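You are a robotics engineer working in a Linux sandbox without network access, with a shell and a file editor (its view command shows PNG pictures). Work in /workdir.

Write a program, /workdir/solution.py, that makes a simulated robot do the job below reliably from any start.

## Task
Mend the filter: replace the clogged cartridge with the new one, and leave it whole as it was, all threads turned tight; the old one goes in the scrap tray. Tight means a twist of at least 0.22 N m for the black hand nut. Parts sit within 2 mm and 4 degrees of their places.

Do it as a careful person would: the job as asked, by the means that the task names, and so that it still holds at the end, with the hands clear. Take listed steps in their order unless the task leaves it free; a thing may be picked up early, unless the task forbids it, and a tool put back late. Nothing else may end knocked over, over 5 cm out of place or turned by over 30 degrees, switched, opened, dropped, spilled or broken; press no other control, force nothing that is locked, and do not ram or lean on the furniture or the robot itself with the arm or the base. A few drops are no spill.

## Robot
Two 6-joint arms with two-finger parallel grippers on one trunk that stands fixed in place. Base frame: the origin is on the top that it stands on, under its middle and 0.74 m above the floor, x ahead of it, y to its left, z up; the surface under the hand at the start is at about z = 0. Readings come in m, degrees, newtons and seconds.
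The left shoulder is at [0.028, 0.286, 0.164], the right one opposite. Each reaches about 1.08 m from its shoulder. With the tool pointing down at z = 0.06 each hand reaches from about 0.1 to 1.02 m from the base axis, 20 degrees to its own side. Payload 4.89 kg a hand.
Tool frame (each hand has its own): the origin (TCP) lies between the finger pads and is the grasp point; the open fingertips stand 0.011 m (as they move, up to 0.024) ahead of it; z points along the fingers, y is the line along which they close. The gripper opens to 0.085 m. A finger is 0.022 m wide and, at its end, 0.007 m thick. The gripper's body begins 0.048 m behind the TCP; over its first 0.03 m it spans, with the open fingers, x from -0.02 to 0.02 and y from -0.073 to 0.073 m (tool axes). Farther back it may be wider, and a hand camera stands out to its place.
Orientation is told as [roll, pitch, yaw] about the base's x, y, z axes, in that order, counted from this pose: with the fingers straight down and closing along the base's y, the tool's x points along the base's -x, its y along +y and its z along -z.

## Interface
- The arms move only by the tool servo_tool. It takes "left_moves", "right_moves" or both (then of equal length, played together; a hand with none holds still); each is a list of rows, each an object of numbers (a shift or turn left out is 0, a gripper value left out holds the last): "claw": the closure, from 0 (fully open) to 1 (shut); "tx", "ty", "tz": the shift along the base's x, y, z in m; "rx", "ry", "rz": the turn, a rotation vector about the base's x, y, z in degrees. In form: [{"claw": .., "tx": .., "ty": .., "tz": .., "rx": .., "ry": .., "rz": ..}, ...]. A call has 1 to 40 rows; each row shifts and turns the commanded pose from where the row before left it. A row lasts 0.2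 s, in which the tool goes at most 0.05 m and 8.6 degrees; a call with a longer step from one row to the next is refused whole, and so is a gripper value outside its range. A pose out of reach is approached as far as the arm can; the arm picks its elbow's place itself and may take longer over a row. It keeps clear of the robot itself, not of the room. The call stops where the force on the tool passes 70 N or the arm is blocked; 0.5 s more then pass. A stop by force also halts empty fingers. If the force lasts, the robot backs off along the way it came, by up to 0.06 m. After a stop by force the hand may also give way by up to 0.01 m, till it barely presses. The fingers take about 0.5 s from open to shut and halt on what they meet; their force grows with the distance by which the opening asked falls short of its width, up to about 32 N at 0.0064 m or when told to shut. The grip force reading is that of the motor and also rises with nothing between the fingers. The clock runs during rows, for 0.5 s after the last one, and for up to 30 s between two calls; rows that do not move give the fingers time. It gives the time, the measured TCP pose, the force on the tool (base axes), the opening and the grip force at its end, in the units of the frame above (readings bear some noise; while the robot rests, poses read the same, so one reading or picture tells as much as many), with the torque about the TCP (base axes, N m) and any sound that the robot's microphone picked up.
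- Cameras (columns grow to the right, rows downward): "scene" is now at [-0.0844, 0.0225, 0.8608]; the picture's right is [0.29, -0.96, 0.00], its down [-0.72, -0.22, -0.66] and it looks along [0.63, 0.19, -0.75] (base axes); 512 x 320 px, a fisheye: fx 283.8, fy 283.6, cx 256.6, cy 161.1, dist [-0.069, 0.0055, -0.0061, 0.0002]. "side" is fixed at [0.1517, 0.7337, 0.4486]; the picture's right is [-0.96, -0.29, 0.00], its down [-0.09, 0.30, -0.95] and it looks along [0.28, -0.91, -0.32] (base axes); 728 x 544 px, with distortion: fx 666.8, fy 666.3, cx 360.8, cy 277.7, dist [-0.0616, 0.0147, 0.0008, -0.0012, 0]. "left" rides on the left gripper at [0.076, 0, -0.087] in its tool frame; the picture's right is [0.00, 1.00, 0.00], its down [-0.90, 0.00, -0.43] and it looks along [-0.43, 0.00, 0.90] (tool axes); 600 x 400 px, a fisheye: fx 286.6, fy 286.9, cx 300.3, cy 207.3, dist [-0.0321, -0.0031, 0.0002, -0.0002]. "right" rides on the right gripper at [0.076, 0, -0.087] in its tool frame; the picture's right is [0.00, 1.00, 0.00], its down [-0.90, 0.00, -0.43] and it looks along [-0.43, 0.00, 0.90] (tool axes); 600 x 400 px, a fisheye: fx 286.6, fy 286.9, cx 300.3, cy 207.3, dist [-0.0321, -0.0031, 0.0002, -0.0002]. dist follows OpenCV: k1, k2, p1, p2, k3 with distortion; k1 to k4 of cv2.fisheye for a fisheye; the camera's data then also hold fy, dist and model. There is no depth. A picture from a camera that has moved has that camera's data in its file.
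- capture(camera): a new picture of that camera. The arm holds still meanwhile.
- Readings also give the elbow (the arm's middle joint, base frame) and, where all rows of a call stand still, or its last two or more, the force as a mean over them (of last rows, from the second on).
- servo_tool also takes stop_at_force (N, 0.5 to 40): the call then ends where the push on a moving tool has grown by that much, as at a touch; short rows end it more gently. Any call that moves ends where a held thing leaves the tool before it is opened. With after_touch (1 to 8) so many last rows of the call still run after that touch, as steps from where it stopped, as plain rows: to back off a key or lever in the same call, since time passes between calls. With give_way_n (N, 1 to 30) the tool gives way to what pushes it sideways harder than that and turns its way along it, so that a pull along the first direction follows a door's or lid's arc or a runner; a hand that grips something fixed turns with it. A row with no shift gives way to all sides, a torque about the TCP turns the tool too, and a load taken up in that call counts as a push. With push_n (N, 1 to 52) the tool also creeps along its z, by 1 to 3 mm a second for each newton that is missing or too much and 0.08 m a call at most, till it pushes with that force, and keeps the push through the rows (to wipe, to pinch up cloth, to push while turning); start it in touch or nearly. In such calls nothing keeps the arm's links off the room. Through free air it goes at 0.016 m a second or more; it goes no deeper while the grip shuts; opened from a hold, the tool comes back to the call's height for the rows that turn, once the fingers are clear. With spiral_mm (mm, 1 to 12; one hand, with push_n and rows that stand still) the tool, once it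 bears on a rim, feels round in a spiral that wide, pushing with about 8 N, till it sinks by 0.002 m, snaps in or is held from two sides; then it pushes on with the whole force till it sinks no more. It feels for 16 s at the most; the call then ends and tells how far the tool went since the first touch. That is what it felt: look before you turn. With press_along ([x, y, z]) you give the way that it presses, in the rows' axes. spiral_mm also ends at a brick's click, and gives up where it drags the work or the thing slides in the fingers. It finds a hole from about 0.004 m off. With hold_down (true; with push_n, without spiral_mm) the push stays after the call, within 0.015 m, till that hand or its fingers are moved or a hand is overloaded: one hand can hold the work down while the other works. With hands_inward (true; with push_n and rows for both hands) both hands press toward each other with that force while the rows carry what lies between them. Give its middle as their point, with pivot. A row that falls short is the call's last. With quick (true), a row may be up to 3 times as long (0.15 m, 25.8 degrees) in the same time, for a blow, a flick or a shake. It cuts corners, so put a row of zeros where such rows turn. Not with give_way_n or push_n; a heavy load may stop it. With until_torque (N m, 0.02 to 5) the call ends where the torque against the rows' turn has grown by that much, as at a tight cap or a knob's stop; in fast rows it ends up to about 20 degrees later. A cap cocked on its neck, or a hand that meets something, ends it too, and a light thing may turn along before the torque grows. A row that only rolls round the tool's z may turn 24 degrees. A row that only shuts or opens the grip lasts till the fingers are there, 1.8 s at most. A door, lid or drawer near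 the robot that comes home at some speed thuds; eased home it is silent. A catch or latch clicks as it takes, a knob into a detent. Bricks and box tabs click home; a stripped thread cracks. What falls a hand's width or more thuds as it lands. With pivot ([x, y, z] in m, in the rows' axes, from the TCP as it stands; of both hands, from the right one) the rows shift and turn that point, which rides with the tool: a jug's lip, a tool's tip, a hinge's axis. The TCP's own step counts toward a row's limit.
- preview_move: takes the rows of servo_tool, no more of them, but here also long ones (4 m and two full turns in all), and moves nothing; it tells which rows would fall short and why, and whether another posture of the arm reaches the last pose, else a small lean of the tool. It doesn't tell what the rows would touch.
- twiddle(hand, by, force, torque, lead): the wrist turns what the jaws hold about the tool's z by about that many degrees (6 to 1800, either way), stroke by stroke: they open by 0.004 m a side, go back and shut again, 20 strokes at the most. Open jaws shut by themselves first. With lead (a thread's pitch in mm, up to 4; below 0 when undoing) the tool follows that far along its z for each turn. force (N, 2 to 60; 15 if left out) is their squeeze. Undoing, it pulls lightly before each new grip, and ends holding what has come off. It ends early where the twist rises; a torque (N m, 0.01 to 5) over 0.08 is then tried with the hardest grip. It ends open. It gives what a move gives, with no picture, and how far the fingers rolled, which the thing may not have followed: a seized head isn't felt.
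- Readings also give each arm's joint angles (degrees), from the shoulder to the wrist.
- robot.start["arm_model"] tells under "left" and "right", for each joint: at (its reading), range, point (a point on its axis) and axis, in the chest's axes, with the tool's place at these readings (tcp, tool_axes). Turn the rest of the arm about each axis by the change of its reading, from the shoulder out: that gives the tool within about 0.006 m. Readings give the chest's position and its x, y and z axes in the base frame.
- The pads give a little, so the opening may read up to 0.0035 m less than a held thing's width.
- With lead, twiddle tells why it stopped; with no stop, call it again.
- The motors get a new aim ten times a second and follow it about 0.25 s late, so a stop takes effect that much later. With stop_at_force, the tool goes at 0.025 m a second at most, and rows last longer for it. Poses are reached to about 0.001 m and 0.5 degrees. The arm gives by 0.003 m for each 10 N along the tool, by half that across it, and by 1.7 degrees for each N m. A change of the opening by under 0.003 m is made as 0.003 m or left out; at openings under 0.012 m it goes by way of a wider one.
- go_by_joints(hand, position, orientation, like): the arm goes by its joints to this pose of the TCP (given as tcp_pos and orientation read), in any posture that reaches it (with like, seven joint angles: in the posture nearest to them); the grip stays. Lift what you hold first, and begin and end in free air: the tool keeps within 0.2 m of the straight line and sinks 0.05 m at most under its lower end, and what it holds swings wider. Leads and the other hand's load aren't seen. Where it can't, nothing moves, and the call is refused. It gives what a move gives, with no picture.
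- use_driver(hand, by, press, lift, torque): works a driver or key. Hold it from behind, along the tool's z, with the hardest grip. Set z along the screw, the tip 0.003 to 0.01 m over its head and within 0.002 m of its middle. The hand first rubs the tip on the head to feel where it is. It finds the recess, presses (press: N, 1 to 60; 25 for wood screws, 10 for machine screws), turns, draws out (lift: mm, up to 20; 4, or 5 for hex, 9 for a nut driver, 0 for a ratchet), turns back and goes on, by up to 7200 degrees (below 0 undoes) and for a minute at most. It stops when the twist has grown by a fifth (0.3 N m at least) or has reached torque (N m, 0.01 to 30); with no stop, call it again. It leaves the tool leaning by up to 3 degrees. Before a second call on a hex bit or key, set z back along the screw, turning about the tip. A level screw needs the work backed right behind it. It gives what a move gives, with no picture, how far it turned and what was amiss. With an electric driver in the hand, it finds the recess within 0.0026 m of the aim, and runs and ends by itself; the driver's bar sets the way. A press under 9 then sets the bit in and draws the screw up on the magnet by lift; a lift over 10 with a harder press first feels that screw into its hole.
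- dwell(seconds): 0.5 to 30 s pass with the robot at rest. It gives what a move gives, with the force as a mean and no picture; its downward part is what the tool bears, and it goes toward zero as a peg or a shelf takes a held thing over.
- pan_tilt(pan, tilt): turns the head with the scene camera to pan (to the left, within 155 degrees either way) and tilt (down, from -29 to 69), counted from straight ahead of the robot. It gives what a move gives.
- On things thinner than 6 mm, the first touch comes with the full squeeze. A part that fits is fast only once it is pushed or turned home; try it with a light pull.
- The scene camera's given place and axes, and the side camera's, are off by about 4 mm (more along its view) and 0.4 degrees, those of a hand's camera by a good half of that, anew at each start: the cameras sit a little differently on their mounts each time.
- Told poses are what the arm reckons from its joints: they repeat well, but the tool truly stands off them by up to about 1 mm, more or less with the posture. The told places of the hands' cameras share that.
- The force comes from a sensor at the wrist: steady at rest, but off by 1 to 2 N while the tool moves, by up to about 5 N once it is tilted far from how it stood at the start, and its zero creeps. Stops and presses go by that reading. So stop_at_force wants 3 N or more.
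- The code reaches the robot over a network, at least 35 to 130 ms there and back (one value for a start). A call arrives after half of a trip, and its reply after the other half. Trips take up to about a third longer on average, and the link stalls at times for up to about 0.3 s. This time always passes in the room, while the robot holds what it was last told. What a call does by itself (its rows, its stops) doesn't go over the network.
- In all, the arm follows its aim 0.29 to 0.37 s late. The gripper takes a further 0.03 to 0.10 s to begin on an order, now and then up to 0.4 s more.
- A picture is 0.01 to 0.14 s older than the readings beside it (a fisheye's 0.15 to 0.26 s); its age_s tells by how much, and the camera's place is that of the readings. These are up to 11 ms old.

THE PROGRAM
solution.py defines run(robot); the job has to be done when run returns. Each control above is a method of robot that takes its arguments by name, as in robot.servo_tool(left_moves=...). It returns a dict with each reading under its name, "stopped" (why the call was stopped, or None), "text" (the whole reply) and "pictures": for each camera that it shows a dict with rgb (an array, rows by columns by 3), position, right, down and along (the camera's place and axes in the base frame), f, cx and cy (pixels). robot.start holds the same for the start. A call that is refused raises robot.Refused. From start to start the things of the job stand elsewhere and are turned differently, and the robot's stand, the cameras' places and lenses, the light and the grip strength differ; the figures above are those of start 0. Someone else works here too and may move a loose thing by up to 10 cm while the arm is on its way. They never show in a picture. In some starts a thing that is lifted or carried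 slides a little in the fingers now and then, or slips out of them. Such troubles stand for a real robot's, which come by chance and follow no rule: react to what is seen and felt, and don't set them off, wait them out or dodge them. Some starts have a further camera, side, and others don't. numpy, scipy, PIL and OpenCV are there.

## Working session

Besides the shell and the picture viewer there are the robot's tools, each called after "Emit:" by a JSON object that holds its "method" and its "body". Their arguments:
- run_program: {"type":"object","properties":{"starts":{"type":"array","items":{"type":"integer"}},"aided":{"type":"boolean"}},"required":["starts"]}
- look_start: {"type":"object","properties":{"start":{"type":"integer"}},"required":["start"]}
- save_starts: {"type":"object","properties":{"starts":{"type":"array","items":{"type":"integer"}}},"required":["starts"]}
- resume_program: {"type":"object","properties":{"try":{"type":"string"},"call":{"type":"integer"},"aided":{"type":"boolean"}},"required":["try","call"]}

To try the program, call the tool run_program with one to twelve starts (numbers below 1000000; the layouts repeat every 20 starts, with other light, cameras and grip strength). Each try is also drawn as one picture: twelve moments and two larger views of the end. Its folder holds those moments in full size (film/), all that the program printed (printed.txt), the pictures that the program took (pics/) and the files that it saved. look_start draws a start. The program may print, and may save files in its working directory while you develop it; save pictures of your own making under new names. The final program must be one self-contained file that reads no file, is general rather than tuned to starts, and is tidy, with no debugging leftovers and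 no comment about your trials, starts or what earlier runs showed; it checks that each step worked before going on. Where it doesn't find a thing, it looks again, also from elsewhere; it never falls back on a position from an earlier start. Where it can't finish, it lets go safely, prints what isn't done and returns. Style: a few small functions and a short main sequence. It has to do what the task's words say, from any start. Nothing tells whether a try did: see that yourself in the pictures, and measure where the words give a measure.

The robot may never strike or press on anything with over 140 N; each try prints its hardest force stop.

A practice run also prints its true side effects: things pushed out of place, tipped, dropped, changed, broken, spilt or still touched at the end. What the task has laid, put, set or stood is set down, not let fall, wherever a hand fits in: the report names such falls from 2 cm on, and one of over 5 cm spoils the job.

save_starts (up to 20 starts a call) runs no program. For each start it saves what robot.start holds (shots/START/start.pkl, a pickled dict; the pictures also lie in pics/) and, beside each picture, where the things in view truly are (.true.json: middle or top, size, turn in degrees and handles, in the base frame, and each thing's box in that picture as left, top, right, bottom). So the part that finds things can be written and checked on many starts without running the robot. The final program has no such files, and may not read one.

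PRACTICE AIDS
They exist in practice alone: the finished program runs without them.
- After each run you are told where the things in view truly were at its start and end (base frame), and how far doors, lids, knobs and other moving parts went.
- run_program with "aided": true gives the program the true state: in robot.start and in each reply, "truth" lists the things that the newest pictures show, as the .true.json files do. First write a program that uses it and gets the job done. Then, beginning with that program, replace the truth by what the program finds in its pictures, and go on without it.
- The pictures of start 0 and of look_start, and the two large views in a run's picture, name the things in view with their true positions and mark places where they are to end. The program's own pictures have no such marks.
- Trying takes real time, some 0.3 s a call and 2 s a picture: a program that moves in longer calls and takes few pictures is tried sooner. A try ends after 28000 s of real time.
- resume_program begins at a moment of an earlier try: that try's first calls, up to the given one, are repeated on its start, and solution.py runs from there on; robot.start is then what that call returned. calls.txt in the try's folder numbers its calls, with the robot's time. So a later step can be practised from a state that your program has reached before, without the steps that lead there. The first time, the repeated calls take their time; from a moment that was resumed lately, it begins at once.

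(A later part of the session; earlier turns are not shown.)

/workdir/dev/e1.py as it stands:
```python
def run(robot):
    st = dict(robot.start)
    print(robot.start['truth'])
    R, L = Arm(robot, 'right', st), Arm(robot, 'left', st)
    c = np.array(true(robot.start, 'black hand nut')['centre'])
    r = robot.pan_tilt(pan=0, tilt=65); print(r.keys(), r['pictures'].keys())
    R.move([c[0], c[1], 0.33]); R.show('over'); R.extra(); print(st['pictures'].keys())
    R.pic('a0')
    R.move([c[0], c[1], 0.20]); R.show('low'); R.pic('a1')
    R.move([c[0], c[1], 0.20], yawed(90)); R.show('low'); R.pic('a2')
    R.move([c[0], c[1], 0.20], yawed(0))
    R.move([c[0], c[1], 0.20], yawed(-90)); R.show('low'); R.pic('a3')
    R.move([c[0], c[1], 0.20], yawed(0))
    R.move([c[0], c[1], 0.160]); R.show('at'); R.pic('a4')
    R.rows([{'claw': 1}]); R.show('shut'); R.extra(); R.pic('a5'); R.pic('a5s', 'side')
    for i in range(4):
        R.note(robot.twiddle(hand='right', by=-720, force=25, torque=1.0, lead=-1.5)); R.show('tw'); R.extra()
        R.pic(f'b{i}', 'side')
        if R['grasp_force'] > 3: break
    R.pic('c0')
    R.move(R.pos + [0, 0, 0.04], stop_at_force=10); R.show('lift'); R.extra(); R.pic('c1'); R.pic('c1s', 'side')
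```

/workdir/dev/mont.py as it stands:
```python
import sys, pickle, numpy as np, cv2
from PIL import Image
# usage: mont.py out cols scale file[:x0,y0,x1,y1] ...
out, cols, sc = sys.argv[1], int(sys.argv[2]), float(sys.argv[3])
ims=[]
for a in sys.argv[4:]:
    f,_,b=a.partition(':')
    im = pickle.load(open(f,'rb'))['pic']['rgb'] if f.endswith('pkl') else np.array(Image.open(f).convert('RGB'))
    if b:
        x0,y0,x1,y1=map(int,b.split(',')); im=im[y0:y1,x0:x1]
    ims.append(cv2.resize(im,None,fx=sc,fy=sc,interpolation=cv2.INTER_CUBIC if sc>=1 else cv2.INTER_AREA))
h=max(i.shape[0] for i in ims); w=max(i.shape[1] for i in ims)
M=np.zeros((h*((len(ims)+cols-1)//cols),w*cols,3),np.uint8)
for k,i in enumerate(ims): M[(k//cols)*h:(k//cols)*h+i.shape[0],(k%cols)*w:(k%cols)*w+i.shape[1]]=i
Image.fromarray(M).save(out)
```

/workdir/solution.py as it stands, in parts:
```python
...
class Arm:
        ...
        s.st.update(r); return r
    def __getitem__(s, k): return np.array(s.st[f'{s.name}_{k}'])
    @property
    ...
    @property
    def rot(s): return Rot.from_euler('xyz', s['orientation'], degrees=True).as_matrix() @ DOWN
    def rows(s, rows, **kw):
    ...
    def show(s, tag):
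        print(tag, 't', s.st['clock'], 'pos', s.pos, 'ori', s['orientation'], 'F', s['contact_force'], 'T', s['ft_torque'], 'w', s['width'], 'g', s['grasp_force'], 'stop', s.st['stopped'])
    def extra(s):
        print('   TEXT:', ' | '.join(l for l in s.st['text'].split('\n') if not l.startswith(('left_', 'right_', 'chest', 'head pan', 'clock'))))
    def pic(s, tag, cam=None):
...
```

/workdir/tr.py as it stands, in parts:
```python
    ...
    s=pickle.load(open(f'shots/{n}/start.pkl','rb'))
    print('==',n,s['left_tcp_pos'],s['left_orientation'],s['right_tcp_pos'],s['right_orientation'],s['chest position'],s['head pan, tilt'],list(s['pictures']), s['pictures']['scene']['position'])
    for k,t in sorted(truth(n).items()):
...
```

```bash
cd /workdir; d=runs/003_start0; head -c 1200 $d/printed.txt; python3 dev/mont.py pics/m.png 4 1.5 $d/n0.pkl:175,90,425,350 $d/n1.pkl:175,90,425,350 $d/n2.pkl:175,20,425,280 $d/bell0.pkl:175,90,425,350 $d/bell2.pkl:175,90,425,350 $d/bell3.pkl:175,90,425,350 $d/bell4.pkl:175,90,425,350 $d/old0.pkl:175,90,425,350 $d/old2.pkl:175,90,425,350 $d/old3.pkl:175,90,425,350 $d/head0.pkl:175,90,425,350 $d/new0.pkl:175,90,425,350;  python3 dev/mont.py pics/m2.png 2 2.5 $d/bell3s.pkl:310,160,470,440 $d/old3s.pkl:310,160,470,440
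```

```text
STOPPED stopped in row 14 (right hand): the force on the tool changed by as much as was asked; the commanded pose now lies on the row's line, as far along as the tool got
nut down t 241.4 pos [ 0.2004 -0.1201  0.0267] ori [   0.    -0.3 -146.5] F [-0.3 -0.1 -0.5] T [ 0.03 -0.1   0.  ] w 0.038 g 31.6 stop stopped in row 14 (right hand): the force on the tool changed by as much as was asked; the commanded pose now lies on the row's line, as far along as the tool got
   TEXT: right joints allow a turn about the tool's z of: [340.0, 0.0] | stopped in row 14 (right hand): the force on the tool changed by as much as was asked; the commanded pose now lies on the row's line, as far along as the tool got
open t 242.6 pos [ 0.2003 -0.1202  0.0267] ori [   0.    -0.3 -146.5] F [-0.2 -0.4 -0.9] T [ 0.03 -0.04  0.01] w 0.0597 g 0.1 stop None
bell grip t 251.6 pos [ 0.3401 -0.0303  0.1255] ori [   0.4   -0.2 -146.5] F [-0.5 -0.3 -0.4] T [ 0.04 -0.06  0.02] w 0.0578 g 18.5 stop None
bell lift t 253.1 pos [ 0.34   -0.0304  0.14  ] ori [   0.4   -0.2 -146.5] F [ 0.3  0.1 -2. ] T [-0.04  0.04  0.  ] w 0.0578 g 18.4 stop None
   TEXT: right joints allow a turn about the tool's z of: [350.0, 0.0]
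bell
```

View /workdir/pics/m.png

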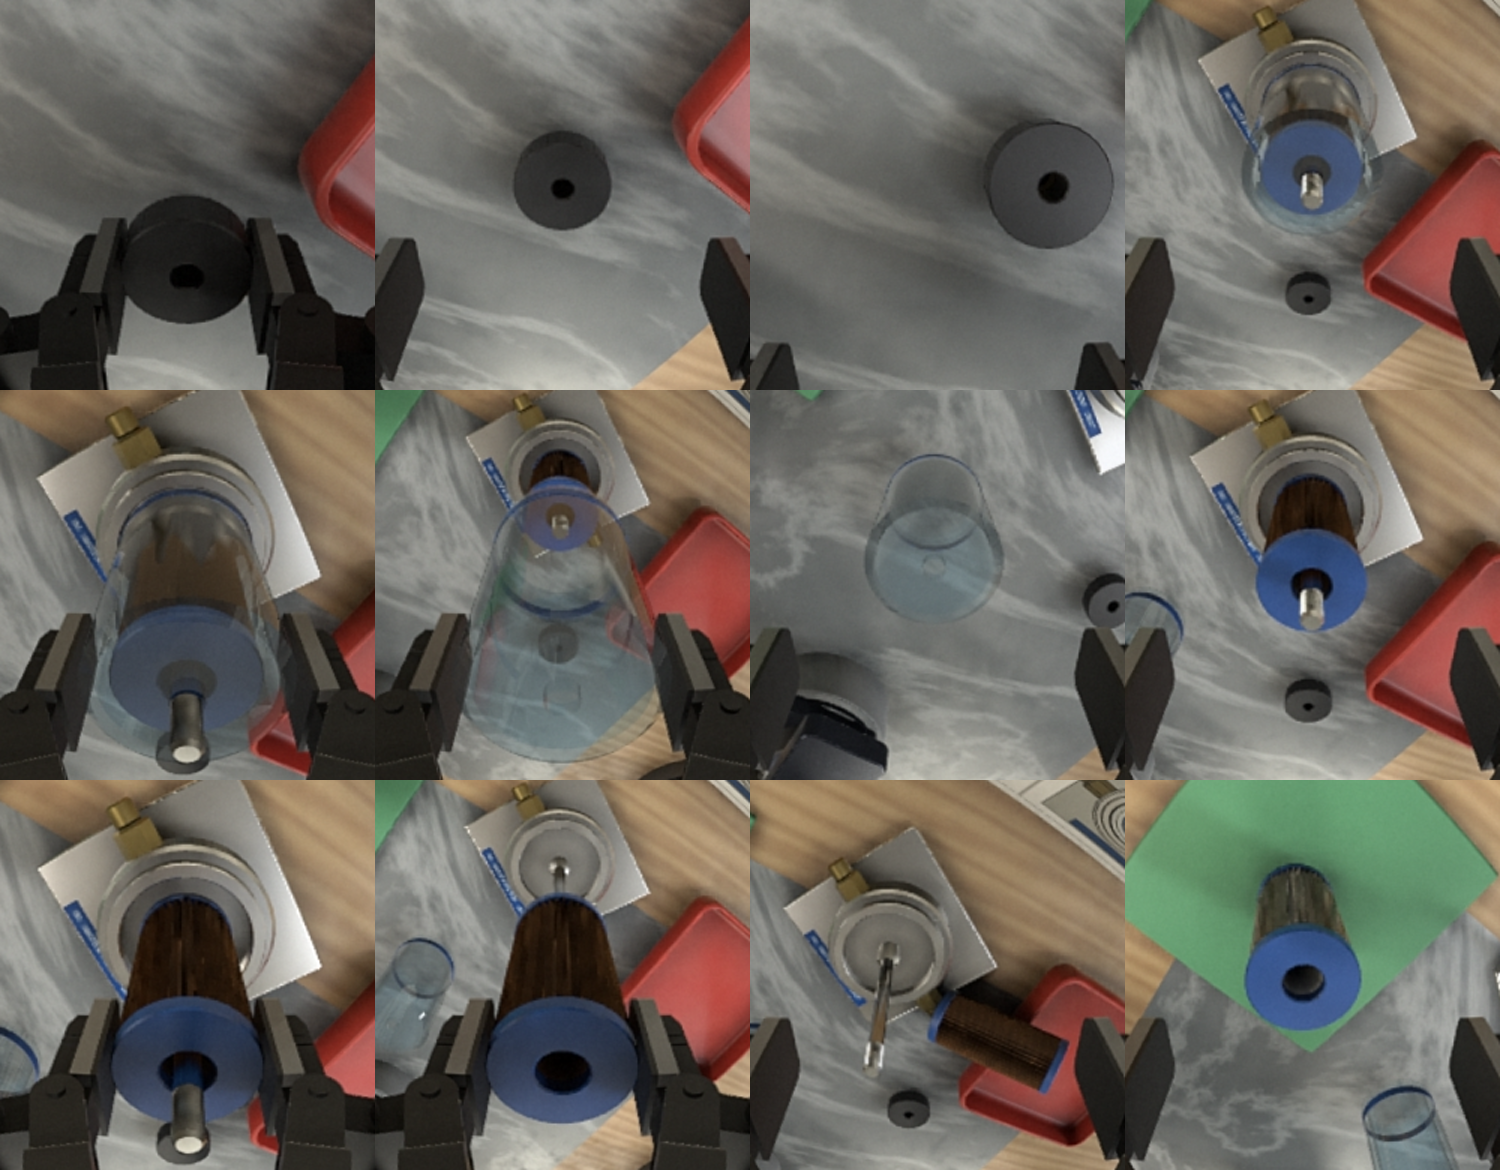

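View /workdir/pics/m2.png

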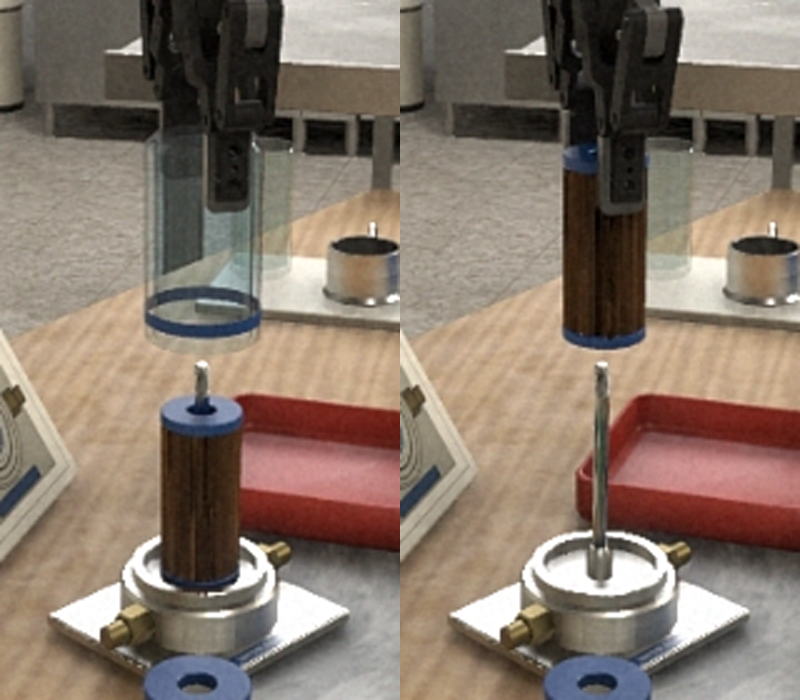

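```bash
cd /workdir; cat > dev/base.py <<'E'
import numpy as np, cv2, pickle
from scipy.spatial.transform import Rotation as Rot
DOWN = np.diag([-1.0, 1.0, -1.0])
def wrap(a): return (a + 180) % 360 - 180
def attitude(yaw, pitch=0, roll=0):
    return Rot.from_euler('xyz', [roll, pitch, yaw], degrees=True).as_matrix() @ DOWN
class Lost(Exception): pass
class Arm:
    count = 0
    def __init__(s, robot, name, st):
        s.robot, s.name, s.st = robot, name, st
        s.side = 1 if name == 'left' else -1
        s.foot = np.array([0.06, 0.42 * s.side])
    def note(s, r):
        s.st.update(r); return r
    def __getitem__(s, k): return np.array(s.st[f'{s.name}_{k}'])
    @property
    def pos(s): return s['tcp_pos']
    @property
    def rot(s): return Rot.from_euler('xyz', s['orientation'], degrees=True).as_matrix() @ DOWN
    def heading(s, p):
        d = np.array(p[:2]) - s.foot
        return np.degrees(np.arctan2(d[1], d[0]) + s.side * np.arcsin(min(1, 0.134 / np.linalg.norm(d))))
    def rows(s, rows, **kw):
        r = s.note(s.robot.servo_tool(**{s.name + '_moves': rows}, **kw))
        ex = [l for l in r['text'].split('\n') if not l.startswith(('left', 'right', 'chest', 'head pan', 'clock'))]
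        if ex: print('   TEXT', r['clock'], s.pos, ' | '.join(ex).replace('; the commanded pose now lies on the row\'s line, as far along as the tool got', ''), [k for k in r if k not in KEYS])
        return r
    def path(s, pos, yaw=None, pitch=0, step=0.04):
        p0, (r0, t0, y0) = s.pos, s['orientation']
        j = s['joint angles']
        now = s.side * (j[6] - j[0]); y0 = now + wrap(y0 - now)
        h = s.heading(pos)
        y1 = y0 if yaw is None else h + wrap(yaw - h)
        a, b = np.r_[p0, y0, t0, r0], np.r_[pos, y1, pitch, 0]
        n = int(max(1, np.ceil(np.linalg.norm((b - a)[:3]) / step), np.ceil(np.linalg.norm((b - a)[3:]) / 8)))
        P = np.linspace(a, b, n + 1)
        return [dict(zip(('tx', 'ty', 'tz', 'rx', 'ry', 'rz'), map(float, np.r_[q[:3] - p[:3], Rot.from_matrix(attitude(*q[3:]) @ attitude(*p[3:]).T).as_rotvec(degrees=True)]))) for p, q in zip(P, P[1:])]
    def move(s, pos, yaw=None, pitch=0, step=0.04, **kw):
        rows = s.path(pos, yaw, pitch, step)
        for i in range(0, len(rows), 40):
            r = s.rows(rows[i:i + 40], **kw)
            if r['stopped']: break
        if not r['stopped'] and np.linalg.norm(s.pos - pos) > 0.003: s.show('SHORT %s' % (pos,))
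        return r
    def show(s, tag):
        print(tag, 't', s.st['clock'], 'pos', s.pos, 'ori', s['orientation'], 'F', s['contact_force'], 'T', s['ft_torque'], 'w', s['width'], 'g', s['grasp_force'])
    def extra(s):
        print('   TEXT:', ' | '.join(l for l in s.st['text'].split('\n') if not l.startswith(('left_', 'right_', 'chest', 'head pan', 'clock'))))
    def pic(s, tag, cam=None):
        cam = cam or s.name
        r = s.note(s.robot.capture(camera=cam))
        p = r['pictures'][cam]
        Arm.count += 1
        pickle.dump(dict(pic=p, pos=s.pos, rot=s.rot, truth=r.get('truth'), width=s['width'], cam=cam), open(f'{Arm.count:02d}_{tag}.pkl', 'wb'))
        return r
KEYS = ['stopped', 'text', 'clock', 'left_tcp_pos', 'left_orientation', 'left_contact_force', 'left_ft_torque', 'left_width', 'left_grasp_force', 'left_joint angles', 'left_elbow', 'right_tcp_pos', 'right_orientation', 'right_contact_force', 'right_ft_torque', 'right_width', 'right_grasp_force', 'right_joint angles', 'right_elbow', 'chest position', 'chest axes', 'head pan, tilt', 'truth', 'pictures']
def true(r, name):
    for t in r['truth']:
        if t['name'] == name and 'centre' in t: return t
np.set_printoptions(suppress=True, precision=4, linewidth=200)
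E
cat > dev/e3.py <<'E'
NUT, BELL, OLD, NEW = 'black hand nut', 'clear filter bell', 'clogged cartridge', 'new cartridge'
H = {NUT: 0.021, BELL: 0.102, OLD: 0.094, NEW: 0.094}
W = {NUT: 0.038, BELL: 0.058, OLD: 0.042, NEW: 0.042}
G = {NUT: 0.026, BELL: 0.094, OLD: 0.090, NEW: 0.090}
S = {NUT: 'nut', BELL: 'bell', OLD: 'old', NEW: 'new'}
def run(robot):
    st = dict(robot.start)
    R, L = Arm(robot, 'right', st), Arm(robot, 'left', st)
    def survey(tag):
        robot.pan_tilt(pan=0, tilt=66)
        for A in (L, R): A.move([*A.pos[:2], 0.38])
        for A in sorted((L, R), key=lambda A: A.pos[1] * A.side): A.move([0.28, 0.17 * A.side, 0.38], 0)
        T = {}
        for r in (L.pic(tag + 'L'), R.pic(tag + 'R'), L.pic(tag + 'S', 'scene')):
            for t in r['truth']:
                T[t['name']] = np.array(t.get('centre', t.get('top')))
        return T
    def park(A):
        A.move([*A.pos[:2], 0.33]); A.move([0.36, 0.45 * A.side, 0.35], 0)
    def look(A, name, tag):
        t = true(A.pic(S[name] + '_' + tag), name)
        c = np.array(t['centre'])
        print('  ', S[name], tag, 't', st['clock'], 'at', c, 'tilt', t['tilt'], 'yaw', t['yaw'], 'in tool', (A.rot.T @ (c - A.pos)) * 1000 // 0.1 / 10, 'w', A['width'], 'g', A['grasp_force'])
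        return c, t
    def held(A, name):
        if abs(A['width'] - W[name]) > 0.004 or 'lea' in str(st['stopped']) or 'left the' in str(st['stopped']): A.show('LOST'); raise Lost
    def pick(A, name, c):
        for i in range(3):
            yaw = A.heading(c)
            A.move([*A.pos[:2], 0.22]); A.move([*c[:2], 0.22], yaw)
            A.move([*c[:2], max(c[2] + H[name] / 2 + 0.05, 0.12)], yaw)
            c2, t = look(A, name, 'hover')
            moved = np.linalg.norm(c2 - c) > 0.01; c = c2
            if not moved: break
            print('MOVED')
        if t['tilt'] > 20: raise Lost
        A.move([*c[:2], c[2] - H[name] / 2 + G[name]], yaw); look(A, name, 'at')
        A.rows([{'claw': 1}]); look(A, name, 'grip')
    def carry(A, name, xy, z):
        A.move([*A.pos[:2], z + G[name]], step=0.025); held(A, name)
        A.move([*xy, z + G[name]], A.heading(xy), step=0.025); held(A, name)
    def put(A, name, xy, z):
        carry(A, name, xy, 0.168)
        look(A, name, 'held')
        A.move([*xy, z + G[name] + 0.025], step=0.025); held(A, name)
        A.move([*xy, z + G[name] - 0.01], step=0.002, stop_at_force=4); held(A, name); A.show('down')
        A.rows([{'claw': 0}]); A.move([*xy, 0.22])
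    def insert(A, name, ax, z0, z1):
        carry(A, name, ax, 0.168)
        c, t = look(A, name, 'held')
        xy = A.pos[:2] + ax - c[:2]
        A.move([*xy, A.pos[2]])
        r = A.move([*xy, z1 + G[name] - 0.006], step=0.003, stop_at_force=5); held(A, name); A.show('in')
        c, t = look(A, name, 'in')
        if c[2] - H[name] / 2 > z1 + 0.002:
            A.rows([{}] * 3, push_n=10, spiral_mm=4); A.show('spiral'); look(A, name, 'in2')
    try:
        T = survey('sv')
        ax = T[NUT][:2]
        park(R)
        h = L.heading(ax)
        L.move([*ax, 0.28], h); L.pic('cal')
        for dy, z in ((90, 0.28), (90, 0.18), (-90, 0.18), (-90, 0.28), (0, 0.18)):
            L.move([*ax, z], h + dy); L.pic('cal')
        obst = [(ax, 0.085), (T['scrap tray'][:2], 0.11), (T[NEW][:2], 0.06), (T['small green board'][:2], 0.09), (np.zeros(2), 0.12), (L.foot, 0.24), (R.foot, 0.24)]
        def spot():
            g = np.mgrid[0.12:0.40:0.01, -0.25:0.3:0.01].reshape(2, -1).T
            cl = np.min([np.linalg.norm(g - o, axis=1) - r for o, r in obst], axis=0)
            p = g[np.argmax(np.minimum(cl, 0.06) - 0.05 * np.linalg.norm(g - ax, axis=1))]
            obst.append((p, 0.06)); return p
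        pn, pb = spot(), spot(); print('spots', pn, pb)
        L.move([*ax, 0.160], h); look(L, NUT, 'at')
        for i in range(3):
            L.note(robot.twiddle(hand='left', by=-1800, force=25, torque=1.0, lead=-1.25)); L.show('tw'); L.extra()
            if L['grasp_force'] > 3: break
        look(L, NUT, 'off')
        put(L, NUT, pn, 0)
        pick(L, BELL, T[BELL]); put(L, BELL, pb, 0)
        park(L)
        pick(R, OLD, T[OLD])
        tray = [t for t in L.pic('tray', 'scene')['truth'] if t['name'] == 'scrap tray'][0]; tray = np.array(tray.get('centre', tray.get('top')))
        put(R, OLD, tray[:2], 0.003)
        park(R)
        pick(L, NEW, T[NEW]); insert(L, NEW, ax, 0.151, 0.032); L.rows([{'claw': 0}]); L.move([*ax, 0.2]); look(L, NEW, 'done')
        pick(L, BELL, np.r_[pb, 0.051]); insert(L, BELL, ax, 0.151, 0.032); L.rows([{'claw': 0}]); L.move([*ax, 0.2]); look(L, BELL, 'done')
        pick(L, NUT, np.r_[pn, 0.0105]); insert(L, NUT, ax, 0.151, 0.142)
        for i in range(3):
            r = L.note(robot.twiddle(hand='left', by=1800, force=20, torque=0.33, lead=1.25)); L.show('tw'); L.extra()
            look(L, NUT, 'tw')
            if r['stopped']: break
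        L.rows([{'claw': 0}]); L.move([*ax, 0.2]); look(L, NUT, 'done')
    except Lost:
        robot.dwell(seconds=2)
        for A in (L, R): A.rows([{'claw': 0}])
        T = survey('lost')
        print({k: v for k, v in T.items() if k in S})
E
cat dev/base.py dev/e3.py > solution.py
```

```text
(no output)
```

Emit:
{"method": "run_program", "body": {"starts": [18], "aided": true}}

```text
start 18: the program ran to its end; ended at 528 s after 137 calls; force stops 0; side effects: none; picture: runs/004_start18/film.png
truly, at the start (base frame, m): water filter head middle [0.144, -0.033, 0.076], turned -58.0 degrees; new cartridge middle [0.344, 0.158, 0.057], turned -109.0 degrees; clear filter bell middle [0.144, -0.033, 0.083], turned -58.0 degrees; black hand nut middle [0.144, -0.033, 0.144], turned -58.0 degrees; clogged cartridge middle [0.144, -0.033, 0.079], turned -58.0 degrees; scrap tray top [0.333, -0.239, 0.003], turned -88.0 degrees; water filter leaflet middle [0.545, 0.046, 0.133], turned -90.0 degrees; small green board middle [0.301, 0.191, 0.005], turned -106.0 degrees
truly, at the end (base frame, m): water filter head middle [0.144, -0.031, 0.076], turned -58.0 degrees; new cartridge middle [0.144, -0.031, 0.079], turned -150.0 degrees; clear filter bell middle [0.144, -0.031, 0.083], turned -56.0 degrees; black hand nut middle [0.144, -0.031, 0.145], turned -75.0 degrees; clogged cartridge middle [0.333, -0.239, 0.051], turned -106.0 degrees; scrap tray top [0.333, -0.239, 0.003], turned -88.0 degrees; scrap tray middle [0.333, -0.239, 0.015], turned -88.0 degrees; small green board middle [0.305, 0.194, 0.005], turned -106.0 degrees; tall coffee glass middle [0.435, -0.62, 0.066], turned -90.0 degrees; glass holder middle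 [0.34, -0.597, 0.035], turned -90.0 degrees; white serving board middle [0.315, -0.6, 0.005], turned -90.0 degrees; blue saucer middle [0.22, -0.6, 0.018], turned -90.0 degrees; water filter leaflet middle [0.545, 0.046, 0.133], turned -90.0 degrees
0 yaw -39.0 in tool [-0.1 -0.7 43.3] w 0.0576 g 37.4
   bell held t 332.5 at [ 0.144 -0.033  0.218] tilt 0 yaw -56.0 in tool [-0.2 -0.5 43. ] w 0.0576 g 37.5
   TEXT 344.3 [ 0.1445 -0.033   0.1262] stopped in row 7 (left hand): the force on the tool changed by as much as was asked ["left joints allow a turn about the tool's z of", 'stopped in row 7 (left hand)']
in t 344.3 pos [ 0.1445 -0.033   0.1262] ori [  0.   -0.1 -62.4] F [-0.7  0.9 -0.1] T [-0.15 -0.1   0.01] w 0.0576 g 37.5
   bell in t 344.3 at [ 0.144 -0.033  0.083] tilt 0 yaw -56.0 in tool [ 0.3 -0.5 43.1] w 0.0576 g 37.5
   bell done t 346.8 at [ 0.144 -0.033  0.083] tilt 0 yaw -56.0 in tool [  0.    0.4 117.2] w 0.0848 g 0.0
   nut hover t 350.7 at [0.17  0.109 0.011] tilt 0 yaw -38.0 in tool [ -1.5  -1.8 108.8] w 0.0848 g 0.1
   nut at t 352.1 at [0.17  0.109 0.011] tilt 0 yaw -38.0 in tool [-0.3  0.1 15.8] w 0.0848 g 0.1
   nut grip t 353.6 at [0.17  0.109 0.011] tilt 0 yaw -38.0 in tool [-0.2  0.  15.9] w 0.0376 g 37.8
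   nut held t 357.7 at [ 0.144 -0.034  0.177] tilt 0 yaw -54.0 in tool [-0.7  0.2 16.6] w 0.0376 g 37.1
   TEXT 361.4 [ 0.1437 -0.0319  0.1681] stopped in row 10 (left hand): the force on the tool changed by as much as was asked ["left joints allow a turn about the tool's z of", 'stopped in row 10 (left hand)']
in t 361.4 pos [ 0.1437 -0.0319  0.1681] ori [  0.1   0.2 -62.5] F [ 0.1  0.2 -0.4] T [-0.05 -0.01  0.01] w 0.0376 g 37.6
   nut in t 361.4 at [ 0.144 -0.032  0.152] tilt 0 yaw -54.0 in tool [-0.3  0.1 16. ] w 0.0376 g 37.6
tw t 426.7 pos [ 0.1436 -0.0322  0.1635] ori [ -0.5  -0.5 147.1] F [-0.5 -0.2 -0.7] T [ 0.04 -0.09  0.  ] w 0.056 g 0.1
   TEXT: fingers rolled: 1050.0 | strokes: 7
   nut tw t 426.7 at [ 0.144 -0.032  0.148] tilt 0 yaw -22.0 in tool [ 0.3 -0.3 15.5] w 0.056 g 0.1
tw t 491.0 pos [ 0.1438 -0.0321  0.1611] ori [ -0.2  -0.1 147.4] F [-0.3 -0.2 -0.6] T [ 0.04 -0.05  0.  ] w 0.0543 g 0.0
   TEXT: fingers rolled: 900.0 | strokes: 6
   nut tw t 491.0 at [ 0.144 -0.032  0.145] tilt 0 yaw 161.0 in tool [ 0.1 -0.2 16.1] w 0.0543 g 0.0
tw t 525.9 pos [ 0.1443 -0.0315  0.1599] ori [  0.2  -0.1 -28.9] F [-0.7 -0.6 -0.8] T [ 0.08 -0.11  0.  ] w 0.0543 g 0.0
   TEXT: fingers rolled: 228.0 | strokes: 4 | stopped: the twist at the wrist rose to the torque asked for
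   nut tw t 525.9 at [ 0.144 -0.031  0.145] tilt 0 yaw -75.0 in tool [ 0.5  0.2 14.9] w 0.0543 g 0.0
   nut done t 528.3 at [ 0.144 -0.031  0.145] tilt 0 yaw -75.0 in tool [ 0.3  1.9 54.8] w 0.0852 g 0.0
```

```bash
cd /workdir; cat runs/004*/printed.txt | cut -c1-260
```

```text
spots [0.17 0.11] [0.27 0.04]
   nut at t 29.1 at [ 0.144 -0.033  0.144] tilt 0 yaw -58.0 in tool [-0.1 -0.3 16.6] w 0.0852 g 0.0
tw t 97.3 pos [ 0.1438 -0.0326  0.1634] ori [ 0.1 -0.7 87.5] F [ 0.1 -0.5 -0.7] T [0.08 0.   0.  ] w 0.0553 g 0.0
   TEXT: fingers rolled: -870.0 | strokes: 6
tw t 161.3 pos [ 0.144  -0.0324  0.1663] ori [ 0.7 -0.1 87.6] F [ 0.1  0.  -0.3] T [0.01 0.02 0.  ] w 0.0553 g 0.0
   TEXT: fingers rolled: -720.0 | strokes: 5
tw t 222.9 pos [ 0.1439 -0.0331  0.1743] ori [ 0.7  0.2 87.4] F [ 0.5 -0.8 -0.5] T [ 0.13  0.07 -0.02] w 0.0376 g 37.4
   TEXT: fingers rolled: -720.0 | strokes: 5 | stopped: it has come off its thread and is still held
   nut off t 222.9 at [ 0.143 -0.033  0.157] tilt 2 yaw 95.0 in tool [-0.2  0.6 17.3] w 0.0376 g 37.4
   nut held t 228.1 at [0.171 0.11  0.177] tilt 1 yaw -38.0 in tool [-0.1 -0.1 17.8] w 0.0376 g 37.4
   TEXT 233.4 [0.1701 0.1101 0.0279] stopped in row 13 (left hand): the force on the tool changed by as much as was asked ["left joints allow a turn about the tool's z of", 'stopped in row 13 (left hand)']
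down t 233.4 pos [0.1701 0.1101 0.0279] ori [ -0.2  -0.1 -46.4] F [ 0.8 -0.1  1.1] T [0.03 0.09 0.  ] w 0.0376 g 37.8
   bell hover t 239.8 at [ 0.144 -0.033  0.083] tilt 0 yaw -58.0 in tool [ -1.1  -0.5 101.2] w 0.0852 g 0.0
   bell at t 241.0 at [ 0.144 -0.033  0.083] tilt 0 yaw -58.0 in tool [ 1.  -0.3 42.5] w 0.0852 g 0.0
   bell grip t 243.1 at [ 0.144 -0.032  0.083] tilt 0 yaw -58.0 in tool [ 1.8  0.2 43. ] w 0.0576 g 37.6
   bell held t 247.0 at [0.268 0.041 0.219] tilt 1 yaw -38.0 in tool [ 1.8 -0.1 43.4] w 0.0576 g 37.3
   TEXT 252.8 [0.2705 0.0395 0.0946] stopped in row 15 (left hand): the force on the tool changed by as much as was asked ["left joints allow a turn about the tool's z of", 'stopped in row 15 (left hand)']
down t 252.8 pos [0.2705 0.0395 0.0946] ori [  0.3  -0.1 -43.3] F [ 0.   0.2 -0.2] T [0.   0.   0.01] w 0.0576 g 37.9
   old hover t 265.4 at [ 0.144 -0.033  0.079] tilt 0 yaw -58.0 in tool [ 0.   0.2 96.3] w 0.0852 g 0.1
   old at t 266.7 at [ 0.144 -0.033  0.079] tilt 0 yaw -58.0 in tool [ 0.   0.  42.7] w 0.0852 g 0.1
   old grip t 268.7 at [ 0.144 -0.033  0.079] tilt 0 yaw -58.0 in tool [ 0.   0.2 42.8] w 0.0416 g 37.6
   old held t 274.0 at [ 0.334 -0.239  0.214] tilt 0 yaw -106.0 in tool [ 0.1 -0.6 42.8] w 0.0416 g 37.7
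   TEXT 279.6 [ 0.3332 -0.2388  0.094 ] stopped in row 15 (right hand): the force on the tool changed by as much as was asked ["right joints allow a turn about the tool's z of", 'stopped in row 15 (right hand)']
down t 279.6 pos [ 0.3332 -0.2388  0.094 ] ori [0.  0.  9.2] F [0.7 0.5 1.4] T [-0.07  0.11  0.01] w 0.0416 g 37.0
   new hover t 290.8 at [0.346 0.16  0.057] tilt 0 yaw -110.0 in tool [-1.5  2.1 96.8] w 0.0848 g 0.0
   new at t 292.0 at [0.346 0.16  0.057] tilt 0 yaw -110.0 in tool [ 0.8  0.  42.7] w 0.0848 g 0.0
   new grip t 294.0 at [0.346 0.159 0.057] tilt 0 yaw -110.0 in tool [ 0.1 -1.  43.4] w 0.042 g 37.8
   new held t 299.4 at [ 0.143 -0.034  0.214] tilt 0 yaw -150.0 in tool [ 0.1 -0.8 44. ] w 0.042 g 37.6
   TEXT 311.6 [ 0.145  -0.0327  0.1227] stopped in row 8 (left hand): the force on the tool changed by as much as was asked ["left joints allow a turn about the tool's z of", 'stopped in row 8 (left hand)']
in t 311.6 pos [ 0.145  -0.0327  0.1227] ori [ -0.3   0.1 -62.7] F [-1.1  0.7  0.4] T [-0.09 -0.14  0.01] w 0.042 g 37.8
   new in t 311.6 at [ 0.144 -0.033  0.079] tilt 0 yaw -150.0 in tool [ 0.1 -0.8 43.7] w 0.042 g 37.8
   new done t 313.9 at [ 0.144 -0.033  0.079] tilt 0 yaw -150.0 in tool [  0.4  -0.1 121.3] w 0.0848 g 0.0
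   bell hover t 317.6 at [ 0.307 -0.007  0.055] tilt 2 yaw -39.0 in tool [-58.2  -8.8  96.4] w 0.0848 g 0.0
MOVED
   bell hover t 321.1 at [ 0.327 -0.035  0.051] tilt 0 yaw -39.0 in tool [-34.2  -6.9 105.1] w 0.0848 g 0.1
MOVED
   bell hover t 324.6 at [ 0.327 -0.035  0.051] tilt 0 yaw -39.0 in tool [  0.7  -1.  101.2] w 0.0848 g 0.1
   bell at t 325.9 at [ 0.327 -0.035  0.051] tilt 0 yaw -39.0 in tool [-0.1  0.4 42.8] w 0.0848 g 0.2
   bell grip t 327.9 at [ 0.326 -0.036  0.051] tilt 0 yaw -39.0 in tool [-0.1 -0.7 43.3] w 0.0576 g 37.4
   bell held t 332.5 at [ 0.144 -0.033  0.218] tilt 0 yaw -56.0 in tool [-0.2 -0.5 43. ] w 0.0576 g 37.5
   TEXT 344.3 [ 0.1445 -0.033   0.1262] stopped in row 7 (left hand): the force on the tool changed by as much as was asked ["left joints allow a turn about the tool's z of", 'stopped in row 7 (left hand)']
in t 344.3 pos [ 0.1445 -0.033   0.1262] ori [  0.   -0.1 -62.4] F [-0.7  0.9 -0.1] T [-0.15 -0.1   0.01] w 0.0576 g 37.5
   bell in t 344.3 at [ 0.144 -0.033  0.083] tilt 0 yaw -56.0 in tool [ 0.3 -0.5 43.1] w 0.0576 g 37.5
   bell done t 346.8 at [ 0.144 -0.033  0.083] tilt 0 yaw -56.0 in tool [  0.    0.4 117.2] w 0.0848 g 0.0
   nut hover t 350.7 at [0.17  0.109 0.011] tilt 0 yaw -38.0 in tool [ -1.5  -1.8 108.8] w 0.0848 g 0.1
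   nut at t 352.1 at [0.17  0.109 0.011] tilt 0 yaw -38.0 in tool [-0.3  0.1 15.8] w 0.0848 g 0.1
   nut grip t 353.6 at [0.17  0.109 0.011] tilt 0 yaw -38.0 in tool [-0.2  0.  15.9] w 0.0376 g 37.8
   nut held t 357.7 at [ 0.144 -0.034  0.177] tilt 0 yaw -54.0 in tool [-0.7  0.2 16.6] w 0.0376 g 37.1
   TEXT 361.4 [ 0.1437 -0.0319  0.1681] stopped in row 10 (left hand): the force on the tool changed by as much as was asked ["left joints allow a turn about the tool's z of", 'stopped in row 10 (left hand)']
in t 361.4 pos [ 0.1437 -0.0319  0.1681] ori [  0.1   0.2 -62.5] F [ 0.1  0.2 -0.4] T [-0.05 -0.01  0.01] w 0.0376 g 37.6
   nut in t 361.4 at [ 0.144 -0.032  0.152] tilt 0 yaw -54.0 in tool [-0.3  0.1 16. ] w 0.0376 g 37.6
tw t 426.7 pos [ 0.1436 -0.0322  0.1635] ori [ -0.5  -0.5 147.1] F [-0.5 -0.2 -0.7] T [ 0.04 -0.09  0.  ] w 0.056 g 0.1
   TEXT: fingers rolled: 1050.0 | strokes: 7
   nut tw t 426.7 at [ 0.144 -0.032  0.148] tilt 0 yaw -22.0 in tool [ 0.3 -0.3 15.5] w 0.056 g 0.1
tw t 491.0 pos [ 0.1438 -0.0321  0.1611] ori [ -0.2  -0.1 147.4] F [-0.3 -0.2 -0.6] T [ 0.04 -0.05  0.  ] w 0.0543 g 0.0
   TEXT: fingers rolled: 900.0 | strokes: 6
   nut tw t 491.0 at [ 0.144 -0.032  0.145] tilt 0 yaw 161.0 in tool [ 0.1 -0.2 16.1] w 0.0543 g 0.0
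tw t 525.9 pos [ 0.1443 -0.0315  0.1599] ori [  0.2  -0.1 -28.9] F [-0.7 -0.6 -0.8] T [ 0.08 -0.11  0.  ] w 0.0543 g 0.0
   TEXT: fingers rolled: 228.0 | strokes: 4 | stopped: the twist at the wrist rose to the torque asked for
   nut tw t 525.9 at [ 0.144 -0.031  0.145] tilt 0 yaw -75.0 in tool [ 0.5  0.2 14.9] w 0.0543 g 0.0
   nut done t 528.3 at [ 0.144 -0.031  0.145] tilt 0 yaw -75.0 in tool [ 0.3  1.9 54.8] w 0.0852 g 0.0
```

```bash
cd /workdir; python3 - <<'E'
s=open('dev/e3.py').read()
a=s.index("        L.move([*ax, 0.160], h); look(L, NUT, 'at')"); b=s.index("        look(L, NUT, 'off')")
s=s[:a]+'''        L.move([*ax, 0.18], h - 156); L.move([*ax, 0.160]); look(L, NUT, 'at')
        z = 0.160
        for i in range(10):
            L.rows([{'claw': 1}] + [{'rz': 24, 'tz': 0.00125 / 15}] * 13 + [{}] * 2); L.show('turned')
            z += 0.00125 * 13 / 15
            if i >= 5:
                L.rows([{'tz': 0.0015}] + [{}] * 3); L.show('pull'); look(L, NUT, 'pull')
                if L['contact_force'][2] > -2.2: break
                L.rows([{'tz': -0.0015}])
            d = np.r_[ax, z] - L.pos
            L.rows([{'claw': 0.4}] + [{'rz': -24, 'tx': d[0] / 13, 'ty': d[1] / 13, 'tz': d[2] / 13}] * 13)
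'''+s[b:]
a=s.index("        for i in range(3):\n            r = L.note(robot.twiddle(hand='left', by=1800"); b=s.index("        L.rows([{'claw': 0}]); L.move([*ax, 0.2]); look(L, NUT, 'done')")
s=s[:a]+'''        n = 6; total = 0; ax = L.pos[:2]; z = L.pos[2] - 0.0005
        L.rows([{'tz': -0.0005}])
        for i in range(10):
            k = 1 if total + n * 24 < 1900 else 3
            r = L.rows([{'claw': 1}] + [{'rz': -24 / k, 'tz': -0.00125 / 15 / k}] * n * k, until_torque=0.12); L.show('on')
            if r['stopped']: break
            total += n * 24; z -= 0.00125 * n / 15; n = 13
            d = np.r_[ax, z] - L.pos
            L.rows([{'claw': 0.4}] + [{'rz': 24, 'tx': d[0] / 13, 'ty': d[1] / 13, 'tz': d[2] / 13}] * 13)
        print('total', total); look(L, NUT, 'snug')
        for i in range(25):
            L.rows([{'rz': -2}, {}, {}]); print('   ', L['orientation'], L['ft_torque'], L['contact_force'])
            if L['ft_torque'][2] > 0.36: break
        r = L.pic('x'); print([(t['name'], t['yaw'], t['centre']) for t in r['truth'] if 'head' in t['name'] or 'nut' in t['name']])
'''+s[b:]
s=s.replace("(T['small green board'][:2], 0.09)","(T['small green board'][:2], 0.12)")
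open('dev/e4.py','w').write(s)
b=open('dev/base.py').read().replace(", [k for k in r if k not in KEYS])",")")
open('dev/base.py','w').write(b)
E
cat dev/base.py dev/e4.py > solution.py
```

```text
(no output)
```

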